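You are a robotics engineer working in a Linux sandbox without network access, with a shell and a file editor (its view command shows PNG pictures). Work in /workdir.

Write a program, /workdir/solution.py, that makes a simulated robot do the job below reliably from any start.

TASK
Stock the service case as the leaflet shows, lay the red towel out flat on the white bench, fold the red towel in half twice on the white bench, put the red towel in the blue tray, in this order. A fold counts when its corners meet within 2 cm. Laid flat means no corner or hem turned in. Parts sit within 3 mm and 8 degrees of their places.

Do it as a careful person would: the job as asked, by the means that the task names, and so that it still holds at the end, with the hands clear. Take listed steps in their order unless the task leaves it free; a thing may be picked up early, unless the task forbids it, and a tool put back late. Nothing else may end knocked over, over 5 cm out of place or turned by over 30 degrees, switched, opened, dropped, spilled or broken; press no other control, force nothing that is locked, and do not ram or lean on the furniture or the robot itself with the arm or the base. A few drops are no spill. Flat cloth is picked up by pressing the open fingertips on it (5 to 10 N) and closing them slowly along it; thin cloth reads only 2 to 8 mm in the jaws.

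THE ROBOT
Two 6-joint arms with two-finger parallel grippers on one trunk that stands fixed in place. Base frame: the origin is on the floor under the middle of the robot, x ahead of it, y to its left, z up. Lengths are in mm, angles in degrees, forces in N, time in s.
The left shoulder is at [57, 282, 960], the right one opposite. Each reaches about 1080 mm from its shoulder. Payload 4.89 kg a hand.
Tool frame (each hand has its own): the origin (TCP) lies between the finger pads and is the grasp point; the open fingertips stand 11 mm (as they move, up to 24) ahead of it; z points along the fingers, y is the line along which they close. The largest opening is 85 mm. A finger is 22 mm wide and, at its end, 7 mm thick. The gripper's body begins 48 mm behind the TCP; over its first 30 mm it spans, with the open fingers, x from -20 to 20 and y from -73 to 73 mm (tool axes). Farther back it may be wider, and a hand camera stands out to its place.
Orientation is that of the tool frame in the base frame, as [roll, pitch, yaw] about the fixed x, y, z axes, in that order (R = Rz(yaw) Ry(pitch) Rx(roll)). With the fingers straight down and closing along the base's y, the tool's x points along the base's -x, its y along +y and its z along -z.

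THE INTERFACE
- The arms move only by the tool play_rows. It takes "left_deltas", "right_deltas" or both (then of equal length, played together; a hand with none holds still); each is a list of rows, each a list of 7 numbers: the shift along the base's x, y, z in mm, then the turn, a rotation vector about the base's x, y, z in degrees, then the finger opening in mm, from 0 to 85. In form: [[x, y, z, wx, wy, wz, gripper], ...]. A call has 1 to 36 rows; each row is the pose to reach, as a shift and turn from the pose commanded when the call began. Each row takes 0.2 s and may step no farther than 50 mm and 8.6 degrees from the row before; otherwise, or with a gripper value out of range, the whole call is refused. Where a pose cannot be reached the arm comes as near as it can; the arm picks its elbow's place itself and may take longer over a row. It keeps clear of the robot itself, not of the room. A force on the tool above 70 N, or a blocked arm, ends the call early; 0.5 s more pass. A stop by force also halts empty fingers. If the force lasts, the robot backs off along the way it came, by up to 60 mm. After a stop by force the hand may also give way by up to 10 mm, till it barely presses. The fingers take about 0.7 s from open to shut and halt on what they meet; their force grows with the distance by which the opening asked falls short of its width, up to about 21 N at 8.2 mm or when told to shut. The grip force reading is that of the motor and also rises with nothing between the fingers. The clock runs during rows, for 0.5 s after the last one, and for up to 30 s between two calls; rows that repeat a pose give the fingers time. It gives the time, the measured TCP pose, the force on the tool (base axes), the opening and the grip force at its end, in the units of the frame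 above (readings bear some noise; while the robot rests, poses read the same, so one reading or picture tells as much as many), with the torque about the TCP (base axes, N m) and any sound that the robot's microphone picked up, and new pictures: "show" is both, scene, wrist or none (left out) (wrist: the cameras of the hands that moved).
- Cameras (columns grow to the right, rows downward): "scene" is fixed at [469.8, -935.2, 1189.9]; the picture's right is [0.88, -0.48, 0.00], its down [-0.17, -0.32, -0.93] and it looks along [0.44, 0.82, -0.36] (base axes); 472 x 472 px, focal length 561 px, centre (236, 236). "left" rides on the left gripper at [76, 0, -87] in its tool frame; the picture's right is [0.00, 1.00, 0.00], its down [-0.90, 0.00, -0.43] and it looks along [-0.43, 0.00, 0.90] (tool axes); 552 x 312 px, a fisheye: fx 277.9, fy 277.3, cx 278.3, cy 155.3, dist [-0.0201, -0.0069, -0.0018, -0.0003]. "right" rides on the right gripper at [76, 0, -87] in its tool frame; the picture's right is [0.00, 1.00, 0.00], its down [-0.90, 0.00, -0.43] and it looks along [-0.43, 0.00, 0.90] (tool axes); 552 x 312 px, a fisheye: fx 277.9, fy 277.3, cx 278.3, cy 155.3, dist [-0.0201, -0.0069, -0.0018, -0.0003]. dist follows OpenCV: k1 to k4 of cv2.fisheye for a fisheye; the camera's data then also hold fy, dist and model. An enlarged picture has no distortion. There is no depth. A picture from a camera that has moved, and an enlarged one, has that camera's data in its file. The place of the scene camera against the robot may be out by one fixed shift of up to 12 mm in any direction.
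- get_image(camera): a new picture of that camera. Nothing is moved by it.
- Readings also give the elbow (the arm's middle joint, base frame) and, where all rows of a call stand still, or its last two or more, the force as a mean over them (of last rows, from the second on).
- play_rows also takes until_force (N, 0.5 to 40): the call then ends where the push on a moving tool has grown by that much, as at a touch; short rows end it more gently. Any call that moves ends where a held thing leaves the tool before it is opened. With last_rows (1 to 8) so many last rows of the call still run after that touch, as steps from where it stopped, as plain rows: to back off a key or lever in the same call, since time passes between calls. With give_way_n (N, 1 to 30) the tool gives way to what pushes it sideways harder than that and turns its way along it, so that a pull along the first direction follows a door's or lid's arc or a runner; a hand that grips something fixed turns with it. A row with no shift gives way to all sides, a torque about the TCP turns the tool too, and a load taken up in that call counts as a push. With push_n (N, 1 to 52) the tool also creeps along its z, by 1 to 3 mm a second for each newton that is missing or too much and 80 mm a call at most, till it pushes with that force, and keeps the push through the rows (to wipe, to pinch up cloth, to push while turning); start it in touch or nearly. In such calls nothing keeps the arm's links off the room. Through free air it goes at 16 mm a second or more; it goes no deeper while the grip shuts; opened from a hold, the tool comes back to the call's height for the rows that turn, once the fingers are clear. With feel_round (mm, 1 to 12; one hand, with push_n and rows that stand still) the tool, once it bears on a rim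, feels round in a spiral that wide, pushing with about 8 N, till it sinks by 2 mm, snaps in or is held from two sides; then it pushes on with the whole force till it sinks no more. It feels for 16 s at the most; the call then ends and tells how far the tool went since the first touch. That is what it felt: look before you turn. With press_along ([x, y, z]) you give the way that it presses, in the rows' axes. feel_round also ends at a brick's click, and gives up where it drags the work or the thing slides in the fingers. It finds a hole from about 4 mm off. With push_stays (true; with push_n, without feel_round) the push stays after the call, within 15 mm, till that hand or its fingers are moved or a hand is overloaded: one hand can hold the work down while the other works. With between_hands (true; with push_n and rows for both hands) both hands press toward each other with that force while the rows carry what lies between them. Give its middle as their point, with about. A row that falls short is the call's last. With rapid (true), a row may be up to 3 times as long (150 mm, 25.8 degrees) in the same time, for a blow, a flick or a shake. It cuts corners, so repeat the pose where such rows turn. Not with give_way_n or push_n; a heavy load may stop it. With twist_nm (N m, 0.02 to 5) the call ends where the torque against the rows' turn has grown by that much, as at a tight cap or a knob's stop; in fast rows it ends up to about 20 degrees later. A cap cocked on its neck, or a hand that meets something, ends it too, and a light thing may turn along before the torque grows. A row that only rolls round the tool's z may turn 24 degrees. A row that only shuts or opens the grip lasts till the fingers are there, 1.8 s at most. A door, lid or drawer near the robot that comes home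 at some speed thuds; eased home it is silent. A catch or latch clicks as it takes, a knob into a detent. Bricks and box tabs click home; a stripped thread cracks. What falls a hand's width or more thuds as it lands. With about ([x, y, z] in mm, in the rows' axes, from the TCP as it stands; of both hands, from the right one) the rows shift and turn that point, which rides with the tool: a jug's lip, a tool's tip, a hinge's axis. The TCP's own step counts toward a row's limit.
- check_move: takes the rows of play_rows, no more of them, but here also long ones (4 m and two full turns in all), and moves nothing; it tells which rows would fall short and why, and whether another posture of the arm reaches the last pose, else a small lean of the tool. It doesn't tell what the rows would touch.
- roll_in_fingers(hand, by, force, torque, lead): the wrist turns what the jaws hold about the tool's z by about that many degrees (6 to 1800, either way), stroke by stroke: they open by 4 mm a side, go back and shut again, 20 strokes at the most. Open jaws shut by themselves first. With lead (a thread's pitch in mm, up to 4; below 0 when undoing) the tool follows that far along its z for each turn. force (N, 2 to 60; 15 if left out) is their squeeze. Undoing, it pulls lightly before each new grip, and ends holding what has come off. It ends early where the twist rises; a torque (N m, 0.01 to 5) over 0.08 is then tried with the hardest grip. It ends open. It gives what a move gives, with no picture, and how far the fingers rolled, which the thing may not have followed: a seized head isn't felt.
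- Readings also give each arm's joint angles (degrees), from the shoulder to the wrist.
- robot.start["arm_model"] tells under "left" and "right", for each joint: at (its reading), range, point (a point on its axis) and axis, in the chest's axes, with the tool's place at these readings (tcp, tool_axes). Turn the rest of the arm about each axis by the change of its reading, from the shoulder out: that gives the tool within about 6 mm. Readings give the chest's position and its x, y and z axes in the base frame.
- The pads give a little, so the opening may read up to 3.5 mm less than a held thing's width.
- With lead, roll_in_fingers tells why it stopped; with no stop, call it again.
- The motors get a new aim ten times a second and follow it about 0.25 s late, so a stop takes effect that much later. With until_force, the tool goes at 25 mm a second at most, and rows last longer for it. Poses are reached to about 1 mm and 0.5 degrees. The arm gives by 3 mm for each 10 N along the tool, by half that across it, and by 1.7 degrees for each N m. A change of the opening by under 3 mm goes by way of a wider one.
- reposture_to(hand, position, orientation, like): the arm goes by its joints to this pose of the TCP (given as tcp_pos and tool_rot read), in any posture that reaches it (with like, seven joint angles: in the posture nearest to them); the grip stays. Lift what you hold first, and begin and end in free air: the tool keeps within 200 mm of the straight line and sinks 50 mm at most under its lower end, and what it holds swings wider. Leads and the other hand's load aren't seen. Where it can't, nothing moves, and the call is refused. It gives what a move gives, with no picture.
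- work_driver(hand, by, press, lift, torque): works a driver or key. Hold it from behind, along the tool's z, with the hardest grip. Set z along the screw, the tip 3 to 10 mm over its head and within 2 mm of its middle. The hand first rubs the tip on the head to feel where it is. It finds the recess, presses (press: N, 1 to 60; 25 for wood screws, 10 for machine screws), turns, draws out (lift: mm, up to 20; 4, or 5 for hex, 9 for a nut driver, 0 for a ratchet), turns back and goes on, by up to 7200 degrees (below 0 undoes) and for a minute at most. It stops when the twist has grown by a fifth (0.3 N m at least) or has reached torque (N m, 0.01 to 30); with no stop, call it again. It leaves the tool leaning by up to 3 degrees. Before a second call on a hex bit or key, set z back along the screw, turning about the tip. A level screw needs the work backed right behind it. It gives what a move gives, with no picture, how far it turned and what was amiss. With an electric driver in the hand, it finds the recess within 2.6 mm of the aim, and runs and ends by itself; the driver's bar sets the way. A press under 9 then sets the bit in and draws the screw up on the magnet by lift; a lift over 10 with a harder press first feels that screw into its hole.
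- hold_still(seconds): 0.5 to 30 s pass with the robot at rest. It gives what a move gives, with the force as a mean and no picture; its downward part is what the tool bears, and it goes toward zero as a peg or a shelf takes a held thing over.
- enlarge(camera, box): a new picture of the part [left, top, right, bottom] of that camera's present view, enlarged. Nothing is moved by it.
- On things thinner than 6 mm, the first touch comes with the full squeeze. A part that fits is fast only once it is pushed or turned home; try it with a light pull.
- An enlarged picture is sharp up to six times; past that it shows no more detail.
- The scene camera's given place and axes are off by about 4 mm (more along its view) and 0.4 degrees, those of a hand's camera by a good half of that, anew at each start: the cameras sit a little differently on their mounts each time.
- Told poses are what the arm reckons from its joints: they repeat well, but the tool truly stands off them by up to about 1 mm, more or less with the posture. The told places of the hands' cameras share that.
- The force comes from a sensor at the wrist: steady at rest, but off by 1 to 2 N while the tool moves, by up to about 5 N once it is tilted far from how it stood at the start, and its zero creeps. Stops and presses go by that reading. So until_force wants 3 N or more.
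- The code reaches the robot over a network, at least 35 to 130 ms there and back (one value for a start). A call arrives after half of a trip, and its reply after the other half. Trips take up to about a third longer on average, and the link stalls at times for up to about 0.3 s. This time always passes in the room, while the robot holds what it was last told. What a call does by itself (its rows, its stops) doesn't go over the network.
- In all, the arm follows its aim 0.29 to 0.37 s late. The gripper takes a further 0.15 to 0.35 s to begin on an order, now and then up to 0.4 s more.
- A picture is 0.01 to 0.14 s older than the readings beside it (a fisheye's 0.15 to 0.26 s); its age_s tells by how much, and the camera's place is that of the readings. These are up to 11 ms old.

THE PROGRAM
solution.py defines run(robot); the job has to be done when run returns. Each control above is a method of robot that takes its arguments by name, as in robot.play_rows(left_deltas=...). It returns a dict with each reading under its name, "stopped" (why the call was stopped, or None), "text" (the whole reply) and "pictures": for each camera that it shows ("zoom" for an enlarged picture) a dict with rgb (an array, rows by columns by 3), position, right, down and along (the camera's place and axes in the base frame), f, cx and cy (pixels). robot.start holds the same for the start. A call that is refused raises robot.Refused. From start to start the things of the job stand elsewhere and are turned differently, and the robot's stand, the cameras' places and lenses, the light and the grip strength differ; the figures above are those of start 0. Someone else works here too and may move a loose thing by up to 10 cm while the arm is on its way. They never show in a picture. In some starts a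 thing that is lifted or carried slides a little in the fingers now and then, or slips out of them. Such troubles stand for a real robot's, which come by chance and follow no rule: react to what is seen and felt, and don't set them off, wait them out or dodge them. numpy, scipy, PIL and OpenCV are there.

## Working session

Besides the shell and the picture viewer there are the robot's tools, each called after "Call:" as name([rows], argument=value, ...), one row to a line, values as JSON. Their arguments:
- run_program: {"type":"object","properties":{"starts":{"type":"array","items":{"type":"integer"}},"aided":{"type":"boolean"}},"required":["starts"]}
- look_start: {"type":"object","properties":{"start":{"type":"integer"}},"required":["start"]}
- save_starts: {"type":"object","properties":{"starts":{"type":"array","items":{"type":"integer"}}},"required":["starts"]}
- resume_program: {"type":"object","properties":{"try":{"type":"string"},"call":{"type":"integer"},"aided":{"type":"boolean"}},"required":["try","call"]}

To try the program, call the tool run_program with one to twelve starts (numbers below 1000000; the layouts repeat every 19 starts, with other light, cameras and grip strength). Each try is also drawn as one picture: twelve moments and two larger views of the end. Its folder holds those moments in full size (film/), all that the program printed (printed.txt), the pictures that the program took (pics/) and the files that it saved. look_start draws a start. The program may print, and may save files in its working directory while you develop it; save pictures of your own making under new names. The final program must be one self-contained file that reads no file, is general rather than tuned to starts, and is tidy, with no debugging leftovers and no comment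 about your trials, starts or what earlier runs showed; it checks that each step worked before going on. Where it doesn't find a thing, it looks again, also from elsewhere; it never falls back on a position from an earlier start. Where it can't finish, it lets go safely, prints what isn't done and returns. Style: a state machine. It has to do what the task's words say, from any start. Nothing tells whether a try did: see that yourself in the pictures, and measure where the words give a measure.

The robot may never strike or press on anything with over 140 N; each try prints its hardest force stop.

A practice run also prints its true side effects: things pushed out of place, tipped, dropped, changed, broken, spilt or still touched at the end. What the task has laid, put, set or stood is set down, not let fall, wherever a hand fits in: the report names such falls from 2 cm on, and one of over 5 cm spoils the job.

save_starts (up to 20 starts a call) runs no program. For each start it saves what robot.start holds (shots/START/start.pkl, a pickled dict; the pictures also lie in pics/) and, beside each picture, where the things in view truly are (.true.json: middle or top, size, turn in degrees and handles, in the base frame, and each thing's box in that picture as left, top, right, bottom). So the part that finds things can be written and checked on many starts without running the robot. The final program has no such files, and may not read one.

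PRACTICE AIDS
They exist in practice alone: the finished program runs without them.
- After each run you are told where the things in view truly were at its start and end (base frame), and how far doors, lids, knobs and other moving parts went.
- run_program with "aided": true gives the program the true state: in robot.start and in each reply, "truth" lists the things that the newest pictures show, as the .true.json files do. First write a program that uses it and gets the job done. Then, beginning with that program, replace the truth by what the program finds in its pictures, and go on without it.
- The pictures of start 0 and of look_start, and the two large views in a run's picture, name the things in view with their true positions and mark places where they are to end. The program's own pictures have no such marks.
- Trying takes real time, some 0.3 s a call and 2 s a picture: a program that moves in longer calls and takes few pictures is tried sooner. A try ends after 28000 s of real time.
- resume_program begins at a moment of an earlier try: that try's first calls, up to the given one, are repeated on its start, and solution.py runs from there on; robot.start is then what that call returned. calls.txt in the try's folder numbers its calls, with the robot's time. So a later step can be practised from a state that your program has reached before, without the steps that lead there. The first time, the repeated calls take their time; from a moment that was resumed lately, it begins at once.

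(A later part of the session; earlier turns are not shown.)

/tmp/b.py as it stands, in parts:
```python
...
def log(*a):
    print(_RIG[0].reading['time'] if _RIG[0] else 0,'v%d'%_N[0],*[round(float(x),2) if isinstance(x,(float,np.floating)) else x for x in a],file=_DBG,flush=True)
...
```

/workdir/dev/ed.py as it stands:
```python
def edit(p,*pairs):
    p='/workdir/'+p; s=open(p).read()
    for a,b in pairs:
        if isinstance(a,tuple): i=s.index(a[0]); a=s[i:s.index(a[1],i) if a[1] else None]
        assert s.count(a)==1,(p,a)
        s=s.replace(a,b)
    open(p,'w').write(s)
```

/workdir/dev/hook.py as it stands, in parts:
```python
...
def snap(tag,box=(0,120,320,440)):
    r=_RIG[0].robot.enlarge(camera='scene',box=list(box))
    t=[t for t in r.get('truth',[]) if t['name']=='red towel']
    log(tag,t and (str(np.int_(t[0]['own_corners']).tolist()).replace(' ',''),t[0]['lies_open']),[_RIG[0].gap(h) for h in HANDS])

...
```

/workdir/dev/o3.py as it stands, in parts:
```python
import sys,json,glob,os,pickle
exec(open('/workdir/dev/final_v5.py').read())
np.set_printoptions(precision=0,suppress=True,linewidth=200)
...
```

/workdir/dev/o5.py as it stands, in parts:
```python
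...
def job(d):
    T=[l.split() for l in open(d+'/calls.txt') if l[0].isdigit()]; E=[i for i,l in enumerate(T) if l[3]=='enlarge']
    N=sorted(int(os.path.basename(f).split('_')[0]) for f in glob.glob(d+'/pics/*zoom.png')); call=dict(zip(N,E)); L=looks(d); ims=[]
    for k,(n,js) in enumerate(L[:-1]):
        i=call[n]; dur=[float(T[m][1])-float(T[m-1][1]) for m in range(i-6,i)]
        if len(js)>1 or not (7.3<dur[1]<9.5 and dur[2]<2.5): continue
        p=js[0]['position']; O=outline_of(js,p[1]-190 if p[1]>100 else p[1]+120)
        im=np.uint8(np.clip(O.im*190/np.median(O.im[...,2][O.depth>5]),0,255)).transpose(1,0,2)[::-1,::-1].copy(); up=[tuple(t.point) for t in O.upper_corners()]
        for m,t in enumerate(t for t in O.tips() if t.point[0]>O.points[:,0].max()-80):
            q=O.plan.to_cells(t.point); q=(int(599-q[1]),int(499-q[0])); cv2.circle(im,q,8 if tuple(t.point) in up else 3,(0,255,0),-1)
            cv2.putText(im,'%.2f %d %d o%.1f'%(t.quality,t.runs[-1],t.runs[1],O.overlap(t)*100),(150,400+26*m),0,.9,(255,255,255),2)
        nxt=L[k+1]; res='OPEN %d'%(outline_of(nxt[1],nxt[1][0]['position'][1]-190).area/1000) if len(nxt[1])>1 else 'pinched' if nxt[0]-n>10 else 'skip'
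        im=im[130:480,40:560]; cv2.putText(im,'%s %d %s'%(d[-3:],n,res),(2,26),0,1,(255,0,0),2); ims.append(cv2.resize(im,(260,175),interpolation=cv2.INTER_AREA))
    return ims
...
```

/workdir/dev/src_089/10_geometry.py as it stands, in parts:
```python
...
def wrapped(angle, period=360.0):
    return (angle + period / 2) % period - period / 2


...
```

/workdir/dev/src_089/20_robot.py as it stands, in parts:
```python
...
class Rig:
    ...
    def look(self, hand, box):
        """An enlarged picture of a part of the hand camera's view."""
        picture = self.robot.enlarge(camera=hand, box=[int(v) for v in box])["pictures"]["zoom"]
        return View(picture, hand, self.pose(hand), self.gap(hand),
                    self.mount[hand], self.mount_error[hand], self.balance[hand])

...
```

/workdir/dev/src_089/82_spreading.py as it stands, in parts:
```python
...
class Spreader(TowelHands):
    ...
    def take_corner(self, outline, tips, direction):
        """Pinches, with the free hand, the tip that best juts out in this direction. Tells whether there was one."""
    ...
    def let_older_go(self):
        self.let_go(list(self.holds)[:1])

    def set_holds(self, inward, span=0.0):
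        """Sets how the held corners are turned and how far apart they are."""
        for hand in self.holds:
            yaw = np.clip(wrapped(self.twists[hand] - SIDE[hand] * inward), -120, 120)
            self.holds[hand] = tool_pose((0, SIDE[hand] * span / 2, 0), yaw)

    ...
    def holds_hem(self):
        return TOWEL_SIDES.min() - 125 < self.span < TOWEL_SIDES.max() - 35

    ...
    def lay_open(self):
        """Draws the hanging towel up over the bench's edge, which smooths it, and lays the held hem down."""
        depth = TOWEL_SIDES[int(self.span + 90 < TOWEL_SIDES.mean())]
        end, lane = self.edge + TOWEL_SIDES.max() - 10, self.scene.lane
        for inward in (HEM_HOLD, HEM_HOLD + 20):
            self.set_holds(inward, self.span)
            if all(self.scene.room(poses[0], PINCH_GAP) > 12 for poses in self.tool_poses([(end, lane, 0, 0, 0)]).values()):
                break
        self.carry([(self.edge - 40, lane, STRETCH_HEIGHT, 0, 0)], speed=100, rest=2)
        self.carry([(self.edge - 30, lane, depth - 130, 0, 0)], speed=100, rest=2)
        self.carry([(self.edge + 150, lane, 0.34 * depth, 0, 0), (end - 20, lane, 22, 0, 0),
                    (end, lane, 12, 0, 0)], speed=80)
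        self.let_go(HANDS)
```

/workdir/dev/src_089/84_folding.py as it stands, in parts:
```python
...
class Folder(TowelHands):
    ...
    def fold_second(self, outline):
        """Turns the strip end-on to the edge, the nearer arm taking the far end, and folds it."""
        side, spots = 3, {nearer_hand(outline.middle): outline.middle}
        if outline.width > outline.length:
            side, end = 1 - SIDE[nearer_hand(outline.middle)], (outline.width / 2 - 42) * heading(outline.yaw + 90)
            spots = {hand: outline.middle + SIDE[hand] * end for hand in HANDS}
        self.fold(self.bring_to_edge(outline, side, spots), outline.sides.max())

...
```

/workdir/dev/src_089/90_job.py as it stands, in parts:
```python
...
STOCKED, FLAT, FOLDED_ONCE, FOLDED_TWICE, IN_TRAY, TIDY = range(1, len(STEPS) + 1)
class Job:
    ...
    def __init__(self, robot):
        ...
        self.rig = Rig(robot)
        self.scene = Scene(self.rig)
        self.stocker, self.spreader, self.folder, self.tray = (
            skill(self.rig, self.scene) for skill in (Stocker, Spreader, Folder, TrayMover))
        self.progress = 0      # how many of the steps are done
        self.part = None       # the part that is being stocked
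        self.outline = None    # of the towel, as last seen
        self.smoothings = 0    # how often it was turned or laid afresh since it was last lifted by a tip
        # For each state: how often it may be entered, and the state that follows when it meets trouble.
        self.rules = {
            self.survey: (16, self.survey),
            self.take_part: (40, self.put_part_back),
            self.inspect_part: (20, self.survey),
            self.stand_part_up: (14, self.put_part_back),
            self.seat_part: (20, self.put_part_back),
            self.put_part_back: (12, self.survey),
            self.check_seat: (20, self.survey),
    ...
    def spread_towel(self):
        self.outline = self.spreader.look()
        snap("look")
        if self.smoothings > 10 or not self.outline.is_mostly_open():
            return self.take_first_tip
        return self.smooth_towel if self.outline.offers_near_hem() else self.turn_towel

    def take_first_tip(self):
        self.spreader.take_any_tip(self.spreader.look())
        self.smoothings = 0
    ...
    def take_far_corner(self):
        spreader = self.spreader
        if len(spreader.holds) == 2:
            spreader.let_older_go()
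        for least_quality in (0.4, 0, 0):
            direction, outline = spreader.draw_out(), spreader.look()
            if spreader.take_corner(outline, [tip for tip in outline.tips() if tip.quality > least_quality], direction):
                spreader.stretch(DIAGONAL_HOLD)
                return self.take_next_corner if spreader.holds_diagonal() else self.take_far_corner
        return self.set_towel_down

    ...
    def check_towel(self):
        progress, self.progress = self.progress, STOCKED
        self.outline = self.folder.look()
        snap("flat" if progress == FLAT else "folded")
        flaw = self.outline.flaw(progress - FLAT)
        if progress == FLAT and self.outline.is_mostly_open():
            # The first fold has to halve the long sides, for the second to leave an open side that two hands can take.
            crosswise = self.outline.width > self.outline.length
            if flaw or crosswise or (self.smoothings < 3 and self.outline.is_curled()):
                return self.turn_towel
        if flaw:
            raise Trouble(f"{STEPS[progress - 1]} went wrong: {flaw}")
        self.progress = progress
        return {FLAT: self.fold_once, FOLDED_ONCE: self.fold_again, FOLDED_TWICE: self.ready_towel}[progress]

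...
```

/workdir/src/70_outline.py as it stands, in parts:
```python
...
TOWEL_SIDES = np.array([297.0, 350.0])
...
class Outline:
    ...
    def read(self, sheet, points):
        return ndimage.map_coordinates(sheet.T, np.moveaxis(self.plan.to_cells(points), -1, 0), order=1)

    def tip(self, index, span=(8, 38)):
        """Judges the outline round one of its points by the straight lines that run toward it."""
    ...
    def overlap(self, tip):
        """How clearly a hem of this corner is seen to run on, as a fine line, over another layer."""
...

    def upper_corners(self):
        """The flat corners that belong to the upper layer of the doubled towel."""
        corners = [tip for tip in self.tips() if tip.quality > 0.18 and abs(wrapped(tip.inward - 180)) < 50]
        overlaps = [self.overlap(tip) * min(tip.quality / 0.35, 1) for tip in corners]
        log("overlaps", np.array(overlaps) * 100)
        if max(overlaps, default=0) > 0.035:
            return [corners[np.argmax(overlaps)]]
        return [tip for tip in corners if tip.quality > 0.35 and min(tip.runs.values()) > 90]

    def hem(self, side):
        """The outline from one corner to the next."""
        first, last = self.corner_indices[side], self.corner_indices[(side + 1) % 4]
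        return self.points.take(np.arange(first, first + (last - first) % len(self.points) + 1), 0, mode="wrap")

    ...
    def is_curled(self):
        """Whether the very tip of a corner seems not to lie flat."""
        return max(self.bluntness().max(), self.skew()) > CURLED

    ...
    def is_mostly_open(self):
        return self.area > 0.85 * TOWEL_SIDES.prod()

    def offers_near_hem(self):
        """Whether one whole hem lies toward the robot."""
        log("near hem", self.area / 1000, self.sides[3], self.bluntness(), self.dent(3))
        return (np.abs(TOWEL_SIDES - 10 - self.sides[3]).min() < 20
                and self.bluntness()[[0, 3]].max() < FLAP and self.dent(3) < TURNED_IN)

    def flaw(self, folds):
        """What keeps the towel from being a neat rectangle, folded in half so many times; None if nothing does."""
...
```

View /workdir/v/m.png

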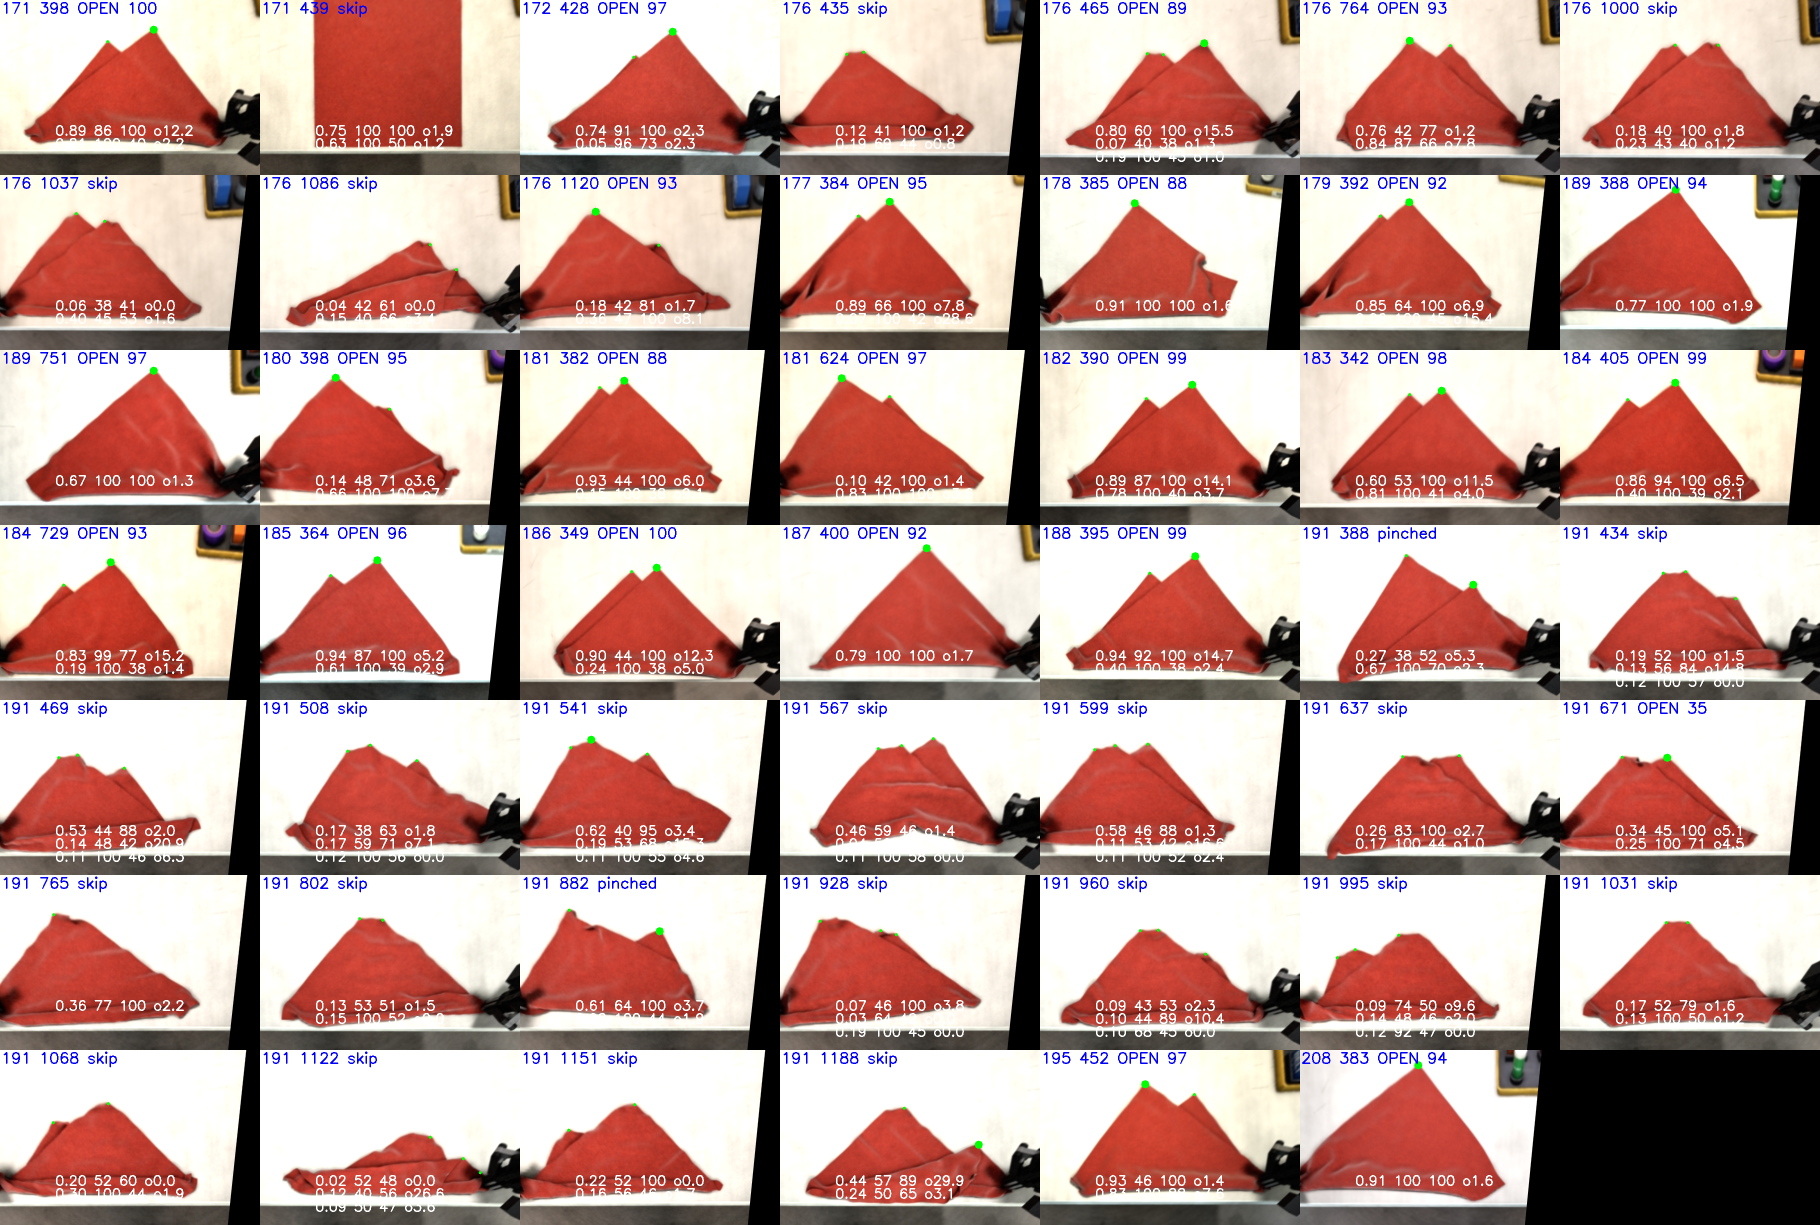

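```bash
cd /workdir; python3 - <<'E'
exec(open('dev/ed.py').read())
edit('src/70_outline.py',
(('    def upper_corners(self):','    def hem(self, side):'),'''    def upper_corners(self, lenient):
        """The free corners of the doubled towel that can be pinched singly; if lenient, a blunt one will do."""
        tips = [tip for tip in self.tips()
                if abs(wrapped(tip.inward - 180)) < 50 and tip.point[0] > self.points[:, 0].max() - 60]
        free = sorted((tip for tip in tips if max(tip.runs.values()) > 70), key=lambda tip: -tip.point[0])
        corners = [tip for tip in free if tip.quality > 0.18]
        overlaps = [self.overlap(tip) * min(tip.quality / 0.35, 1) for tip in corners]
        log("overlaps", np.array(overlaps) * 100)
        if max(overlaps, default=0) > 0.035:
            return [corners[np.argmax(overlaps)]]
        alone = [tip for tip in corners if tip.quality > 0.35 and min(tip.runs.values()) > 90]
        return free[:1] if lenient and not alone and len(tips) > 1 else alone

'''),
('''    def offers_near_hem(self):''','''    def is_crosswise(self):
        return self.width > self.length

    def is_ready_to_fold(self):
        return not (self.flaw(0) or self.is_curled() or self.is_crosswise())

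    def offers_near_hem(self):'''))
edit('src/82_spreading.py',
('self.span < TOWEL_SIDES.max() - 35','self.span < TOWEL_SIDES.max() - 10'),
('            self.set_holds(inward, self.span)\n','            self.set_holds(inward, min(self.span, TOWEL_SIDES.max() - 35))\n'))
edit('src/90_job.py',
('''        # For each state: how''','''        self.doublings = 0     # how often it was laid down doubled
        # For each state: how'''),
('''        snap("look")
        if self.smoothings > 10 or not self.outline.is_mostly_open():
            return self.take_first_tip
''','''        snap("look")
        if self.smoothings > 10 or not self.outline.is_mostly_open():
            return self.take_first_tip
        if self.smoothings > 1 and self.outline.is_ready_to_fold():
            self.progress = FLAT
            return self.fold_once
'''),
('''        spreader.let_older_go()
        outline = spreader.look()
        if not spreader.take_corner(outline, outline.upper_corners(), 0):''','''        spreader.let_older_go()
        self.doublings += 1
        outline = spreader.look()
        if not spreader.take_corner(outline, outline.upper_corners(lenient=self.doublings > 1), 0):'''),
('''            crosswise = self.outline.width > self.outline.length
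            if flaw or crosswise or''','''            if flaw or self.outline.is_crosswise() or'''))
E
python3 dev/final.py dev/final_v6.py; sed -i 's/final_v5/final_v6/' dev/o3.py; sed -i 's/upper_corners()/upper_corners(True)/; s/(150,400+26\*m)/(150,410+24*m)/' dev/o5.py; python3 dev/names.py dev/final_v6.py | grep -v ^unused; python3 dev/o5.py 088 090; python3 -c "
import cv2; im=cv2.imread('/workdir/v/m.png'); cv2.imwrite('/workdir/v/m.png',cv2.resize(im,None,fx=.7,fy=.7,interpolation=cv2.INTER_AREA))"
```

```text
2335 lines; longest 125
once __post_init__
48
```

View /workdir/v/m.png

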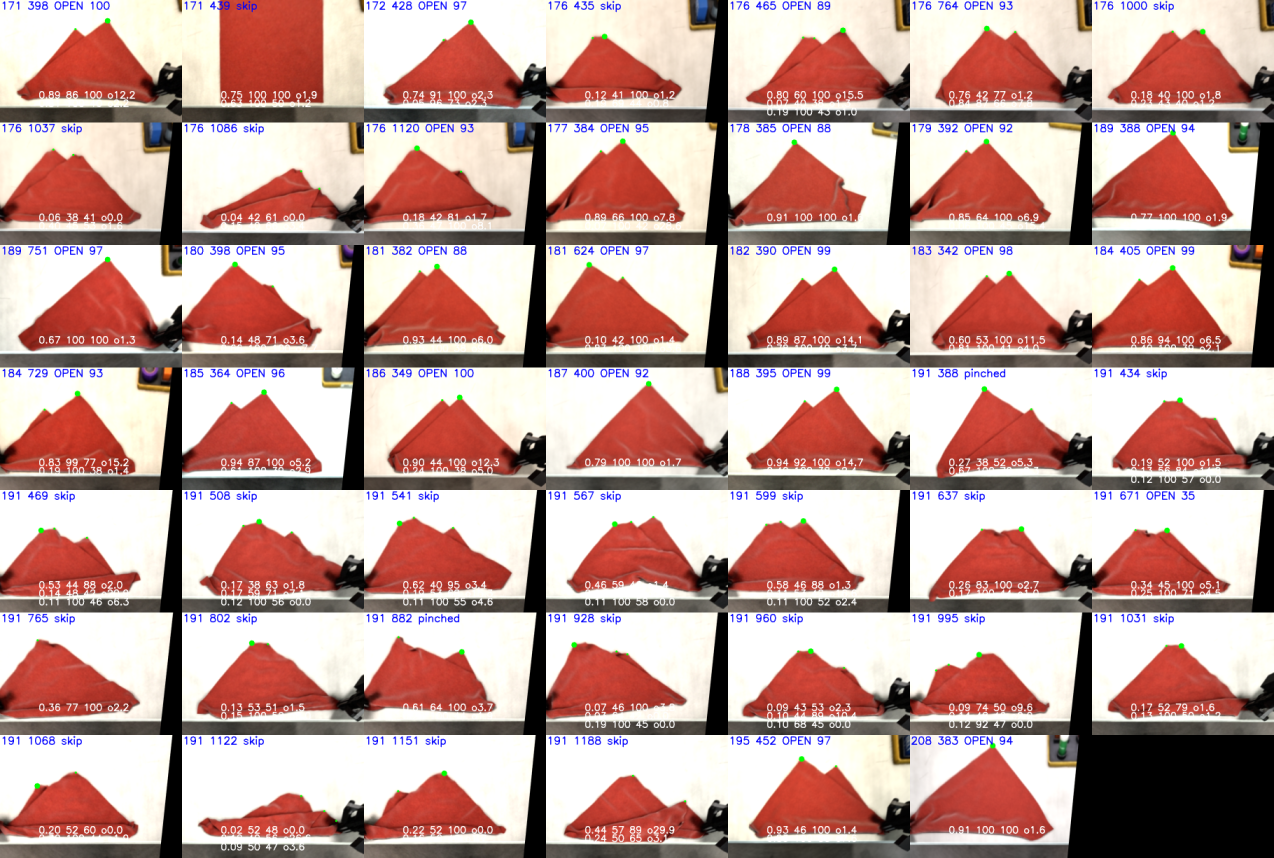

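```bash
cd /workdir; python3 - <<'E'
exec(open('dev/ed.py').read())
edit('src/84_folding.py',('if outline.width > outline.length:','if outline.is_crosswise():'))
E
python3 dev/final.py; cp solution.py dev/final_v6.py; cp -r src dev/src_091; diff dev/final_v5.py solution.py | wc -l
```

```text
2335 lines; longest 125
52
```

Call:
run_program(starts=[181,191,209,210,211,212,213,214,215,216,217,218])

```text
start 181: the program ran to its end; ended at 833 s after 447 calls; force stops 0; side effects: none; picture: runs/091_start181/film.png
truly, at the start (base frame, mm): service case middle [878.0, -457.0, 756.0], turned -15.0 degrees; belt carton middle [663.0, -156.0, 775.0], turned -17.0 degrees; rod oil bottle middle [748.0, -247.0, 778.0], turned 64.0 degrees; swab tube middle [804.0, -201.0, 781.0], turned -86.0 degrees; spare feed motor middle [643.0, -261.0, 769.0], turned -118.0 degrees; grease pot middle [762.0, -144.0, 758.0], turned -87.0 degrees; fuse carton middle [934.0, -203.0, 760.0], turned 6.0 degrees; flanged idler middle [892.0, -121.0, 749.0], turned 37.0 degrees; idler spring middle [687.0, -416.0, 761.0], turned 125.0 degrees; small tape roll middle [672.0, -343.0, 749.0], turned -76.0 degrees; red towel middle [755.0, 332.0, 760.0], its own corners [[727.0, 345.0, 741.0], [709.0, 214.0, 741.0], [752.0, 252.0, 777.0], [826.0, 439.0, 741.0]], 30% lying open; white bench top [945.0, -50.0, 740.0], turned -90.0 degrees; blue tray top [1102.0, 252.0, 744.0], turned -58.0 degrees; spring stand middle [655.0, -475.0, 749.0], turned 0.0 degrees
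truly, at the end (base frame, mm): service case middle [878.0, -457.0, 756.0], turned -15.0 degrees; belt carton middle [827.0, -396.0, 780.0], turned -15.0 degrees; rod oil bottle middle [890.0, -411.0, 783.0], turned 48.0 degrees; swab tube middle [952.0, -428.0, 786.0], turned -99.0 degrees; spare feed motor middle [816.0, -440.0, 774.0], turned -55.0 degrees; grease pot middle [877.0, -456.0, 763.0], turned 165.0 degrees; fuse carton middle [940.0, -473.0, 765.0], turned -15.0 degrees; flanged idler middle [804.0, -487.0, 766.0], turned -51.0 degrees; idler spring middle [866.0, -503.0, 766.0], turned 80.0 degrees; small tape roll middle [928.0, -519.0, 766.0], turned -141.0 degrees; red towel middle [1095.0, 252.0, 748.0], its own corners [[994.0, 289.0, 747.0], [992.0, 289.0, 745.0], [988.0, 289.0, 750.0], [986.0, 284.0, 749.0]], 27% lying open; white bench top [945.0, -50.0, 740.0], turned -90.0 degrees; blue tray top [1100.0, 251.0, 744.0], turned -58.0 degrees; spring stand middle [655.0, -475.0, 749.0], turned 0.0 degrees
The job is done.

start 191: the program ran to its end; ended at 1699 s after 821 calls; force stops 0; side effects: none; picture: runs/091_start191/film.png
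truly, at the start (base frame, mm): service case middle [914.0, -401.0, 756.0], turned 98.0 degrees; belt carton middle [660.0, -487.0, 775.0], turned -102.0 degrees; rod oil bottle middle [696.0, -93.0, 778.0], turned 159.0 degrees; swab tube middle [813.0, -169.0, 781.0], turned -68.0 degrees; spare feed motor middle [883.0, -123.0, 769.0], turned -146.0 degrees; grease pot middle [774.0, -358.0, 758.0], turned -99.0 degrees; fuse carton middle [648.0, -161.0, 760.0], turned 15.0 degrees; flanged idler middle [754.0, -468.0, 749.0], turned -153.0 degrees; idler spring middle [725.0, -166.0, 761.0], turned 46.0 degrees; small tape roll middle [713.0, -272.0, 749.0], turned 177.0 degrees; red towel middle [751.0, 323.0, 760.0], its own corners [[713.0, 338.0, 741.0], [693.0, 201.0, 742.0], [776.0, 234.0, 776.0], [816.0, 439.0, 741.0]], 34% lying open; white bench top [945.0, 50.0, 740.0], turned -90.0 degrees; blue tray top [1107.0, 302.0, 744.0], turned -85.0 degrees; spring stand middle [655.0, -375.0, 749.0], turned 0.0 degrees
truly, at the end (base frame, mm): service case middle [914.0, -401.0, 756.0], turned 98.0 degrees; belt carton middle [877.0, -472.0, 780.0], turned -82.0 degrees; rod oil bottle middle [867.0, -408.0, 783.0], turned 122.0 degrees; swab tube middle [858.0, -345.0, 786.0], turned -89.0 degrees; spare feed motor middle [924.0, -465.0, 774.0], turned -171.0 degrees; grease pot middle [914.0, -402.0, 763.0], turned -82.0 degrees; fuse carton middle [905.0, -337.0, 765.0], turned 98.0 degrees; flanged idler middle [970.0, -457.0, 766.0], turned -140.0 degrees; idler spring middle [960.0, -394.0, 766.0], turned 36.0 degrees; small tape roll middle [951.0, -331.0, 766.0], turned -151.0 degrees; red towel middle [1098.0, 303.0, 748.0], its own corners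 [[1015.0, 379.0, 748.0], [1025.0, 384.0, 752.0], [1021.0, 382.0, 754.0], [1018.0, 381.0, 753.0]], 27% lying open; white bench top [945.0, 50.0, 740.0], turned -90.0 degrees; blue tray top [1106.0, 301.0, 744.0], turned -85.0 degrees; spring stand middle [655.0, -375.0, 749.0], turned 0.0 degrees
fill_tray: a layer of the folded towel was not in the fingers
make_room: the tray did not follow the hand
make_room: stopped in row 3 (left hand): the held thing left the tool; the commanded pose is now the measured one
make_room: the tray did not follow the hand
set_towel_down: the left hand did not get where it was sent
The job is done.

start 209: the program ran to its end; ended at 804 s after 435 calls; force stops 0; side effects: none; picture: runs/091_start209/film.png
truly, at the start (base frame, mm): service case middle [961.0, -314.0, 756.0], turned -79.0 degrees; belt carton middle [800.0, -22.0, 775.0], turned -78.0 degrees; rod oil bottle middle [721.0, -459.0, 778.0], turned 40.0 degrees; swab tube middle [913.0, -152.0, 781.0], turned -69.0 degrees; spare feed motor middle [811.0, -377.0, 769.0], turned -75.0 degrees; grease pot middle [824.0, -121.0, 758.0], turned 66.0 degrees; fuse carton middle [728.0, -394.0, 760.0], turned 48.0 degrees; flanged idler middle [607.0, -190.0, 749.0], turned 99.0 degrees; idler spring middle [670.0, -255.0, 761.0], turned 166.0 degrees; small tape roll middle [728.0, -159.0, 749.0], turned 157.0 degrees; red towel middle [759.0, 352.0, 760.0], its own corners [[718.0, 371.0, 741.0], [713.0, 229.0, 746.0], [801.0, 264.0, 773.0], [848.0, 452.0, 741.0]], 29% lying open; white bench top [945.0, 50.0, 740.0], turned -90.0 degrees; blue tray top [1090.0, 406.0, 744.0], turned -107.0 degrees; spring stand middle [655.0, -375.0,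 749.0], turned 0.0 degrees
truly, at the end (base frame, mm): service case middle [961.0, -314.0, 756.0], turned -79.0 degrees; belt carton middle [995.0, -242.0, 780.0], turned -79.0 degrees; rod oil bottle middle [1007.0, -305.0, 783.0], turned 39.0 degrees; swab tube middle [1019.0, -368.0, 786.0], turned -88.0 degrees; spare feed motor middle [950.0, -250.0, 774.0], turned -71.0 degrees; grease pot middle [961.0, -314.0, 763.0], turned 101.0 degrees; fuse carton middle [973.0, -377.0, 765.0], turned 100.0 degrees; flanged idler middle [903.0, -260.0, 766.0], turned 106.0 degrees; idler spring middle [915.0, -323.0, 766.0], turned 153.0 degrees; small tape roll middle [927.0, -386.0, 766.0], turned 146.0 degrees; red towel middle [1084.0, 412.0, 747.0], its own corners [[1042.0, 512.0, 748.0], [1042.0, 515.0, 745.0], [1042.0, 514.0, 753.0], [1038.0, 513.0, 750.0]], 26% lying open; white bench top [945.0, 50.0, 740.0], turned -90.0 degrees; blue tray top [1089.0, 407.0, 744.0], turned -107.0 degrees; spring stand middle [655.0, -375.0, 749.0], turned 0.0 degrees
The job is done.

start 210: the program ran to its end; ended at 913 s after 522 calls; force stops 0; side effects: none; picture: runs/091_start210/film.png
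truly, at the start (base frame, mm): service case middle [914.0, -401.0, 756.0], turned 98.0 degrees; belt carton middle [660.0, -487.0, 775.0], turned -102.0 degrees; rod oil bottle middle [696.0, -93.0, 778.0], turned 159.0 degrees; swab tube middle [813.0, -169.0, 781.0], turned -68.0 degrees; spare feed motor middle [883.0, -123.0, 769.0], turned -146.0 degrees; grease pot middle [774.0, -358.0, 758.0], turned -99.0 degrees; fuse carton middle [648.0, -161.0, 760.0], turned 15.0 degrees; flanged idler middle [754.0, -468.0, 749.0], turned -153.0 degrees; idler spring middle [725.0, -166.0, 761.0], turned 46.0 degrees; small tape roll middle [713.0, -272.0, 749.0], turned 177.0 degrees; red towel middle [751.0, 323.0, 760.0], its own corners [[713.0, 338.0, 741.0], [693.0, 201.0, 742.0], [776.0, 234.0, 776.0], [816.0, 439.0, 741.0]], 34% lying open; white bench top [945.0, 50.0, 740.0], turned -90.0 degrees; blue tray top [1107.0, 302.0, 744.0], turned -85.0 degrees; spring stand middle [655.0, -375.0, 749.0], turned 0.0 degrees
truly, at the end (base frame, mm): service case middle [914.0, -401.0, 756.0], turned 98.0 degrees; belt carton middle [876.0, -472.0, 780.0], turned -82.0 degrees; rod oil bottle middle [867.0, -408.0, 783.0], turned 116.0 degrees; swab tube middle [858.0, -345.0, 786.0], turned -81.0 degrees; spare feed motor middle [924.0, -465.0, 774.0], turned -171.0 degrees; grease pot middle [913.0, -401.0, 763.0], turned -82.0 degrees; fuse carton middle [905.0, -338.0, 765.0], turned 97.0 degrees; flanged idler middle [970.0, -457.0, 766.0], turned -147.0 degrees; idler spring middle [960.0, -394.0, 766.0], turned 34.0 degrees; small tape roll middle [952.0, -331.0, 766.0], turned -145.0 degrees; red towel middle [1096.0, 305.0, 748.0], its own corners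 [[1020.0, 382.0, 753.0], [1015.0, 378.0, 749.0], [1018.0, 384.0, 749.0], [1018.0, 387.0, 748.0]], 27% lying open; white bench top [945.0, 50.0, 740.0], turned -90.0 degrees; blue tray top [1107.0, 303.0, 744.0], turned -85.0 degrees; spring stand middle [655.0, -375.0, 749.0], turned 0.0 degrees
The job is done.

start 211: the program ran to its end; ended at 882 s after 468 calls; force stops 0; side effects: none; picture: runs/091_start211/film.png
truly, at the start (base frame, mm): service case middle [938.0, -344.0, 756.0], turned -61.0 degrees; belt carton middle [722.0, -295.0, 775.0], turned -151.0 degrees; rod oil bottle middle [694.0, -157.0, 778.0], turned 46.0 degrees; swab tube middle [752.0, -240.0, 781.0], turned -96.0 degrees; spare feed motor middle [642.0, -364.0, 769.0], turned 174.0 degrees; grease pot middle [786.0, -523.0, 758.0], turned 148.0 degrees; fuse carton middle [645.0, -311.0, 760.0], turned -91.0 degrees; flanged idler middle [692.0, -407.0, 749.0], turned 58.0 degrees; idler spring middle [771.0, -437.0, 761.0], turned -177.0 degrees; small tape roll middle [674.0, -537.0, 749.0], turned 51.0 degrees; red towel middle [735.0, 224.0, 761.0], its own corners [[712.0, 249.0, 742.0], [665.0, 132.0, 741.0], [698.0, 138.0, 771.0], [831.0, 353.0, 743.0]], 27% lying open; white bench top [945.0, -50.0, 740.0], turned -90.0 degrees; blue tray top [995.0, 208.0, 744.0], turned -73.0 degrees; spring stand middle [655.0, -475.0, 749.0], turned 0.0 degrees
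truly, at the end (base frame, mm): service case middle [938.0, -343.0, 756.0], turned -61.0 degrees; belt carton middle [947.0, -264.0, 780.0], turned 119.0 degrees; rod oil bottle middle [978.0, -321.0, 783.0], turned 30.0 degrees; swab tube middle [1009.0, -377.0, 786.0], turned -142.0 degrees; spare feed motor middle [906.0, -287.0, 774.0], turned -169.0 degrees; grease pot middle [938.0, -344.0, 763.0], turned 120.0 degrees; fuse carton middle [970.0, -400.0, 765.0], turned -61.0 degrees; flanged idler middle [865.0, -310.0, 766.0], turned 75.0 degrees; idler spring middle [896.0, -366.0, 766.0], turned -161.0 degrees; small tape roll middle [928.0, -423.0, 766.0], turned 87.0 degrees; red towel middle [988.0, 210.0, 748.0], its own corners [[896.0, 270.0, 749.0], [897.0, 272.0, 745.0], [896.0, 271.0, 751.0], [894.0, 267.0, 750.0]], 27% lying open; white bench top [945.0, -50.0, 740.0], turned -90.0 degrees; blue tray top [995.0, 208.0, 744.0], turned -73.0 degrees; spring stand middle [655.0, -475.0, 749.0], turned 0.0 degrees
The job is done.

start 212: the program ran to its end; ended at 797 s after 453 calls; force stops 0; side effects: none; picture: runs/091_start212/film.png
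truly, at the start (base frame, mm): service case middle [913.0, -366.0, 756.0], turned -88.0 degrees; belt carton middle [662.0, -255.0, 775.0], turned -160.0 degrees; rod oil bottle middle [759.0, -505.0, 778.0], turned -152.0 degrees; swab tube middle [774.0, -167.0, 781.0], turned -131.0 degrees; spare feed motor middle [687.0, -145.0, 769.0], turned 1.0 degrees; grease pot middle [765.0, -386.0, 758.0], turned -159.0 degrees; fuse carton middle [858.0, -544.0, 760.0], turned -18.0 degrees; flanged idler middle [640.0, -134.0, 749.0], turned 87.0 degrees; idler spring middle [771.0, -453.0, 761.0], turned -4.0 degrees; small tape roll middle [689.0, -341.0, 749.0], turned -131.0 degrees; red towel middle [745.0, 343.0, 759.0], its own corners [[707.0, 375.0, 741.0], [697.0, 231.0, 741.0], [747.0, 250.0, 771.0], [821.0, 461.0, 741.0]], 30% lying open; white bench top [945.0, -50.0, 740.0], turned -90.0 degrees; blue tray top [1066.0, 171.0, 744.0], turned -103.0 degrees; spring stand middle [655.0, -475.0, 749.0], turned 0.0 degrees
truly, at the end (base frame, mm): service case middle [913.0, -366.0, 756.0], turned -88.0 degrees; belt carton middle [958.0, -300.0, 780.0], turned -88.0 degrees; rod oil bottle middle [961.0, -364.0, 783.0], turned -169.0 degrees; swab tube middle [963.0, -429.0, 786.0], turned -153.0 degrees; spare feed motor middle [912.0, -302.0, 774.0], turned -4.0 degrees; grease pot middle [913.0, -366.0, 763.0], turned -88.0 degrees; fuse carton middle [915.0, -430.0, 765.0], turned -88.0 degrees; flanged idler middle [865.0, -303.0, 766.0], turned 72.0 degrees; idler spring middle [866.0, -367.0, 766.0], turned 17.0 degrees; small tape roll middle [868.0, -432.0, 766.0], turned -141.0 degrees; red towel middle [1064.0, 173.0, 748.0], its own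 corners [[1016.0, 273.0, 747.0], [1016.0, 273.0, 745.0], [1015.0, 273.0, 753.0], [1010.0, 271.0, 747.0]], 27% lying open; white bench top [945.0, -50.0, 740.0], turned -90.0 degrees; blue tray top [1070.0, 171.0, 744.0], turned -103.0 degrees; spring stand middle [655.0, -475.0, 749.0], turned 0.0 degrees
The job is done.

start 213: the program ran to its end; ended at 1251 s after 648 calls; force stops 0; side effects: none; picture: runs/091_start213/film.png
truly, at the start (base frame, mm): service case middle [973.0, -327.0, 756.0], turned -90.0 degrees; belt carton middle [668.0, -299.0, 775.0], turned -82.0 degrees; rod oil bottle middle [727.0, -502.0, 778.0], turned -81.0 degrees; swab tube middle [809.0, -198.0, 781.0], turned -79.0 degrees; spare feed motor middle [844.0, -319.0, 769.0], turned 168.0 degrees; grease pot middle [812.0, -20.0, 758.0], turned 72.0 degrees; fuse carton middle [708.0, -120.0, 760.0], turned -168.0 degrees; flanged idler middle [741.0, -347.0, 749.0], turned -152.0 degrees; idler spring middle [728.0, 28.0, 761.0], turned 138.0 degrees; small tape roll middle [708.0, -203.0, 749.0], turned 125.0 degrees; red towel middle [744.0, 381.0, 759.0], its own corners [[711.0, 394.0, 741.0], [708.0, 256.0, 748.0], [761.0, 292.0, 772.0], [832.0, 489.0, 741.0]], 27% lying open; white bench top [945.0, 50.0, 740.0], turned -90.0 degrees; blue tray top [990.0, 341.0, 744.0], turned -97.0 degrees; spring stand middle [655.0, -375.0, 749.0], turned 0.0 degrees
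truly, at the end (base frame, mm): service case middle [973.0, -327.0, 756.0], turned -90.0 degrees; belt carton middle [1020.0, -263.0, 780.0], turned -90.0 degrees; rod oil bottle middle [1020.0, -327.0, 783.0], turned -72.0 degrees; swab tube middle [1019.0, -391.0, 786.0], turned -79.0 degrees; spare feed motor middle [974.0, -263.0, 774.0], turned 178.0 degrees; grease pot middle [973.0, -326.0, 763.0], turned 89.0 degrees; fuse carton middle [972.0, -391.0, 765.0], turned 90.0 degrees; flanged idler middle [927.0, -263.0, 766.0], turned -144.0 degrees; idler spring middle [925.0, -327.0, 766.0], turned 113.0 degrees; small tape roll middle [925.0, -391.0, 766.0], turned 116.0 degrees; red towel middle [989.0, 343.0, 748.0], its own corners [[927.0, 436.0, 747.0], [925.0, 429.0, 745.0], [933.0, 439.0, 756.0], [930.0, 437.0, 756.0]], 27% lying open; white bench top [945.0, 50.0, 740.0], turned -90.0 degrees; blue tray top [992.0, 342.0, 744.0], turned -97.0 degrees; spring stand middle [655.0, -375.0, 749.0], turned 0.0 degrees
take_part: the spare feed motor is not in the fingers
take_far_corner: the pinch caught too little cloth
The job is done.

start 214: the program ran to its end; ended at 914 s after 493 calls; force stops 0; side effects: none; picture: runs/091_start214/film.png
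truly, at the start (base frame, mm): service case middle [927.0, -224.0, 756.0], turned 4.0 degrees; belt carton middle [738.0, -247.0, 775.0], turned -77.0 degrees; rod oil bottle middle [764.0, -6.0, 778.0], turned -99.0 degrees; swab tube middle [741.0, -93.0, 781.0], turned -95.0 degrees; spare feed motor middle [729.0, 106.0, 769.0], turned 139.0 degrees; grease pot middle [930.0, -44.0, 758.0], turned 55.0 degrees; fuse carton middle [670.0, -86.0, 760.0], turned 8.0 degrees; flanged idler middle [654.0, -216.0, 749.0], turned 178.0 degrees; idler spring middle [818.0, -359.0, 761.0], turned 37.0 degrees; small tape roll middle [700.0, -362.0, 749.0], turned 107.0 degrees; red towel middle [752.0, 443.0, 758.0], its own corners [[726.0, 466.0, 741.0], [698.0, 340.0, 741.0], [761.0, 384.0, 756.0], [822.0, 563.0, 741.0]], 28% lying open; white bench top [945.0, 150.0, 740.0], turned -90.0 degrees; blue tray top [1109.0, 449.0, 744.0], turned -84.0 degrees; spring stand middle [655.0, -275.0, 749.0], turned 0.0 degrees
truly, at the end (base frame, mm): service case middle [927.0, -224.0, 756.0], turned 4.0 degrees; belt carton middle [860.0, -181.0, 780.0], turned 4.0 degrees; rod oil bottle middle [923.0, -176.0, 783.0], turned -116.0 degrees; swab tube middle [988.0, -173.0, 786.0], turned -98.0 degrees; spare feed motor middle [863.0, -228.0, 774.0], turned -176.0 degrees; grease pot middle [926.0, -223.0, 763.0], turned 4.0 degrees; fuse carton middle [990.0, -219.0, 765.0], turned 4.0 degrees; flanged idler middle [866.0, -275.0, 766.0], turned 119.0 degrees; idler spring middle [929.0, -270.0, 766.0], turned 2.0 degrees; small tape roll middle [994.0, -266.0, 766.0], turned 171.0 degrees; red towel middle [1102.0, 449.0, 748.0], its own corners [[1024.0, 524.0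, 747.0], [1026.0, 528.0, 745.0], [1024.0, 527.0, 751.0], [1021.0, 526.0, 748.0]], 26% lying open; white bench top [945.0, 150.0, 740.0], turned -90.0 degrees; blue tray top [1108.0, 446.0, 744.0], turned -84.0 degrees; spring stand middle [655.0, -275.0, 749.0], turned 0.0 degrees
The job is done.

start 215: the program ran to its end; ended at 884 s after 519 calls; force stops 0; side effects: none; picture: runs/091_start215/film.png
truly, at the start (base frame, mm): service case middle [967.0, -349.0, 756.0], turned 90.0 degrees; belt carton middle [715.0, -457.0, 775.0], turned -79.0 degrees; rod oil bottle middle [829.0, -471.0, 778.0], turned -118.0 degrees; swab tube middle [885.0, -149.0, 781.0], turned -75.0 degrees; spare feed motor middle [662.0, -487.0, 769.0], turned -104.0 degrees; grease pot middle [818.0, -370.0, 758.0], turned -28.0 degrees; fuse carton middle [904.0, -62.0, 760.0], turned 157.0 degrees; flanged idler middle [730.0, -62.0, 749.0], turned -160.0 degrees; idler spring middle [704.0, -318.0, 761.0], turned -51.0 degrees; small tape roll middle [648.0, -237.0, 749.0], turned -89.0 degrees; red towel middle [757.0, 378.0, 760.0], its own corners [[733.0, 397.0, 741.0], [716.0, 263.0, 745.0], [772.0, 313.0, 771.0], [815.0, 507.0, 741.0]], 25% lying open; white bench top [945.0, 50.0, 740.0], turned -90.0 degrees; blue tray top [1097.0, 399.0, 744.0], turned -119.0 degrees; spring stand middle [655.0, -375.0, 749.0], turned 0.0 degrees
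truly, at the end (base frame, mm): service case middle [968.0, -349.0, 756.0], turned 90.0 degrees; belt carton middle [921.0, -414.0, 780.0], turned -90.0 degrees; rod oil bottle middle [921.0, -349.0, 783.0], turned -68.0 degrees; swab tube middle [921.0, -285.0, 786.0], turned -78.0 degrees; spare feed motor middle [968.0, -414.0, 774.0], turned -100.0 degrees; grease pot middle [967.0, -349.0, 763.0], turned -90.0 degrees; fuse carton middle [967.0, -285.0, 765.0], turned 90.0 degrees; flanged idler middle [1015.0, -413.0, 766.0], turned 173.0 degrees; idler spring middle [1014.0, -349.0, 766.0], turned -54.0 degrees; small tape roll middle [1015.0, -285.0, 766.0], turned -77.0 degrees; red towel middle [1089.0, 403.0, 748.0], its own corners [[1064.0, 506.0, 747.0], [1070.0, 513.0, 745.0], [1075.0, 514.0, 748.0], [1071.0, 512.0, 747.0]], 27% lying open; white bench top [945.0, 50.0, 740.0], turned -90.0 degrees; blue tray top [1097.0, 398.0, 744.0], turned -119.0 degrees; spring stand middle [655.0, -375.0, 749.0], turned 0.0 degrees
seat_part: stopped in row 10 (right hand): the held thing left the tool; the commanded pose is now the measured one
The job is done.

start 216: the program ran to its end; ended at 916 s after 506 calls; force stops 0; side effects: none; picture: runs/091_start216/film.png
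truly, at the start (base frame, mm): service case middle [930.0, -302.0, 756.0], turned -99.0 degrees; belt carton middle [731.0, -192.0, 775.0], turned 175.0 degrees; rod oil bottle middle [655.0, -300.0, 778.0], turned 163.0 degrees; swab tube middle [795.0, -215.0, 781.0], turned -74.0 degrees; spare feed motor middle [741.0, -379.0, 769.0], turned -127.0 degrees; grease pot middle [745.0, -135.0, 758.0], turned 97.0 degrees; fuse carton middle [746.0, -451.0, 760.0], turned -68.0 degrees; flanged idler middle [770.0, -509.0, 749.0], turned 178.0 degrees; idler spring middle [674.0, -376.0, 761.0], turned 69.0 degrees; small tape roll middle [888.0, -495.0, 749.0], turned -76.0 degrees; red towel middle [752.0, 257.0, 760.0], its own corners [[727.0, 271.0, 741.0], [724.0, 138.0, 741.0], [754.0, 185.0, 769.0], [822.0, 366.0, 741.0]], 25% lying open; white bench top [945.0, -50.0, 740.0], turned -90.0 degrees; blue tray top [1008.0, 332.0, 744.0], turned -112.0 degrees; spring stand middle [655.0, -475.0, 749.0], turned 0.0 degrees
truly, at the end (base frame, mm): service case middle [930.0, -302.0, 756.0], turned -99.0 degrees; belt carton middle [986.0, -246.0, 780.0], turned 81.0 degrees; rod oil bottle middle [977.0, -310.0, 783.0], turned -156.0 degrees; swab tube middle [966.0, -373.0, 786.0], turned -84.0 degrees; spare feed motor middle [940.0, -239.0, 774.0], turned -116.0 degrees; grease pot middle [930.0, -302.0, 763.0], turned 81.0 degrees; fuse carton middle [919.0, -365.0, 765.0], turned -100.0 degrees; flanged idler middle [894.0, -231.0, 766.0], turned -173.0 degrees; idler spring middle [883.0, -294.0, 766.0], turned 77.0 degrees; small tape roll middle [873.0, -358.0, 766.0], turned -88.0 degrees; red towel middle [1004.0, 336.0, 748.0], its own corners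 [[970.0, 439.0, 746.0], [972.0, 441.0, 745.0], [971.0, 442.0, 752.0], [969.0, 442.0, 747.0]], 26% lying open; white bench top [945.0, -50.0, 740.0], turned -90.0 degrees; blue tray top [1007.0, 333.0, 744.0], turned -111.0 degrees; spring stand middle [655.0, -475.0, 749.0], turned 0.0 degrees
The job is done.

start 217: the program ran to its end; ended at 927 s after 491 calls; force stops 0; side effects: none; picture: runs/091_start217/film.png
truly, at the start (base frame, mm): service case middle [956.0, -264.0, 756.0], turned 83.0 degrees; belt carton middle [857.0, -3.0, 775.0], turned -86.0 degrees; rod oil bottle middle [663.0, -467.0, 778.0], turned -65.0 degrees; swab tube middle [788.0, -216.0, 781.0], turned -106.0 degrees; spare feed motor middle [798.0, -31.0, 769.0], turned -167.0 degrees; grease pot middle [724.0, -243.0, 758.0], turned 128.0 degrees; fuse carton middle [978.0, -431.0, 760.0], turned 169.0 degrees; flanged idler middle [709.0, -399.0, 749.0], turned 109.0 degrees; idler spring middle [616.0, -469.0, 761.0], turned -134.0 degrees; small tape roll middle [664.0, -83.0, 749.0], turned -78.0 degrees; red towel middle [717.0, 402.0, 759.0], its own corners [[696.0, 431.0, 741.0], [645.0, 311.0, 741.0], [715.0, 321.0, 767.0], [818.0, 500.0, 741.0]], 28% lying open; white bench top [945.0, 50.0, 740.0], turned -90.0 degrees; blue tray top [994.0, 432.0, 744.0], turned -95.0 degrees; blue tray middle [994.0, 432.0, 755.0], turned -95.0 degrees
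truly, at the end (base frame, mm): service case middle [956.0, -264.0, 756.0], turned 83.0 degrees; belt carton middle [901.0, -322.0, 780.0], turned -97.0 degrees; rod oil bottle middle [909.0, -258.0, 783.0], turned -31.0 degrees; swab tube middle [917.0, -194.0, 786.0], turned -98.0 degrees; spare feed motor middle [948.0, -327.0, 774.0], turned 167.0 degrees; grease pot middle [955.0, -264.0, 763.0], turned 82.0 degrees; fuse carton middle [964.0, -201.0, 765.0], turned -96.0 degrees; flanged idler middle [995.0, -333.0, 766.0], turned 106.0 degrees; small tape roll middle [1011.0, -207.0, 766.0], turned -85.0 degrees; red towel middle [987.0, 434.0, 748.0], its own corners [[928.0, 524.0, 747.0], [927.0, 526.0, 745.0], [925.0, 527.0, 750.0], [920.0, 524.0, 748.0]], 27% lying open; white bench top [945.0, 50.0, 740.0], turned -90.0 degrees; blue tray top [994.0, 431.0, 744.0], turned -95.0 degrees; spring stand middle [655.0, -375.0, 749.0], turned 0.0 degrees
The job is done.

start 218: the program ran to its end; ended at 989 s after 522 calls; force stops 0; side effects: none; picture: runs/091_start218/film.png
truly, at the start (base frame, mm): service case middle [943.0, -306.0, 756.0], turned -176.0 degrees; belt carton middle [771.0, -352.0, 775.0], turned 62.0 degrees; rod oil bottle middle [727.0, -432.0, 778.0], turned 155.0 degrees; swab tube middle [797.0, -77.0, 781.0], turned -86.0 degrees; spare feed motor middle [841.0, -148.0, 769.0], turned 9.0 degrees; grease pot middle [895.0, -75.0, 758.0], turned -32.0 degrees; fuse carton middle [898.0, -449.0, 760.0], turned 147.0 degrees; flanged idler middle [713.0, -326.0, 749.0], turned -35.0 degrees; idler spring middle [763.0, -257.0, 761.0], turned 126.0 degrees; small tape roll middle [725.0, -167.0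, 749.0], turned 172.0 degrees; red towel middle [756.0, 342.0, 759.0], its own corners [[718.0, 364.0, 741.0], [703.0, 218.0, 751.0], [777.0, 236.0, 753.0], [855.0, 437.0, 741.0]], 31% lying open; white bench top [945.0, 50.0, 740.0], turned -90.0 degrees; blue tray top [1051.0, 266.0, 744.0], turned -107.0 degrees; spring stand middle [655.0, -375.0, 749.0], turned 0.0 degrees
truly, at the end (base frame, mm): service case middle [943.0, -306.0, 756.0], turned -176.0 degrees; belt carton middle [1010.0, -349.0, 780.0], turned 4.0 degrees; rod oil bottle middle [946.0, -352.0, 783.0], turned 152.0 degrees; swab tube middle [882.0, -357.0, 786.0], turned -119.0 degrees; spare feed motor middle [1007.0, -302.0, 774.0], turned -48.0 degrees; grease pot middle [943.0, -306.0, 763.0], turned -176.0 degrees; fuse carton middle [880.0, -310.0, 765.0], turned 4.0 degrees; flanged idler middle [1004.0, -254.0, 766.0], turned -70.0 degrees; idler spring middle [940.0, -258.0, 766.0], turned 88.0 degrees; small tape roll middle [876.0, -264.0, 766.0], turned 65.0 degrees; red towel middle [1056.0, 270.0, 747.0], its own corners [[1011.0, 369.0, 747.0], [1014.0, 373.0, 745.0], [1013.0, 371.0, 755.0], [1011.0, 371.0, 748.0]], 27% lying open; white bench top [945.0, 50.0, 740.0], turned -90.0 degrees; blue tray top [1054.0, 267.0, 744.0], turned -106.0 degrees; spring stand middle [655.0, -375.0, 749.0], turned 0.0 degrees
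The job is done.
```

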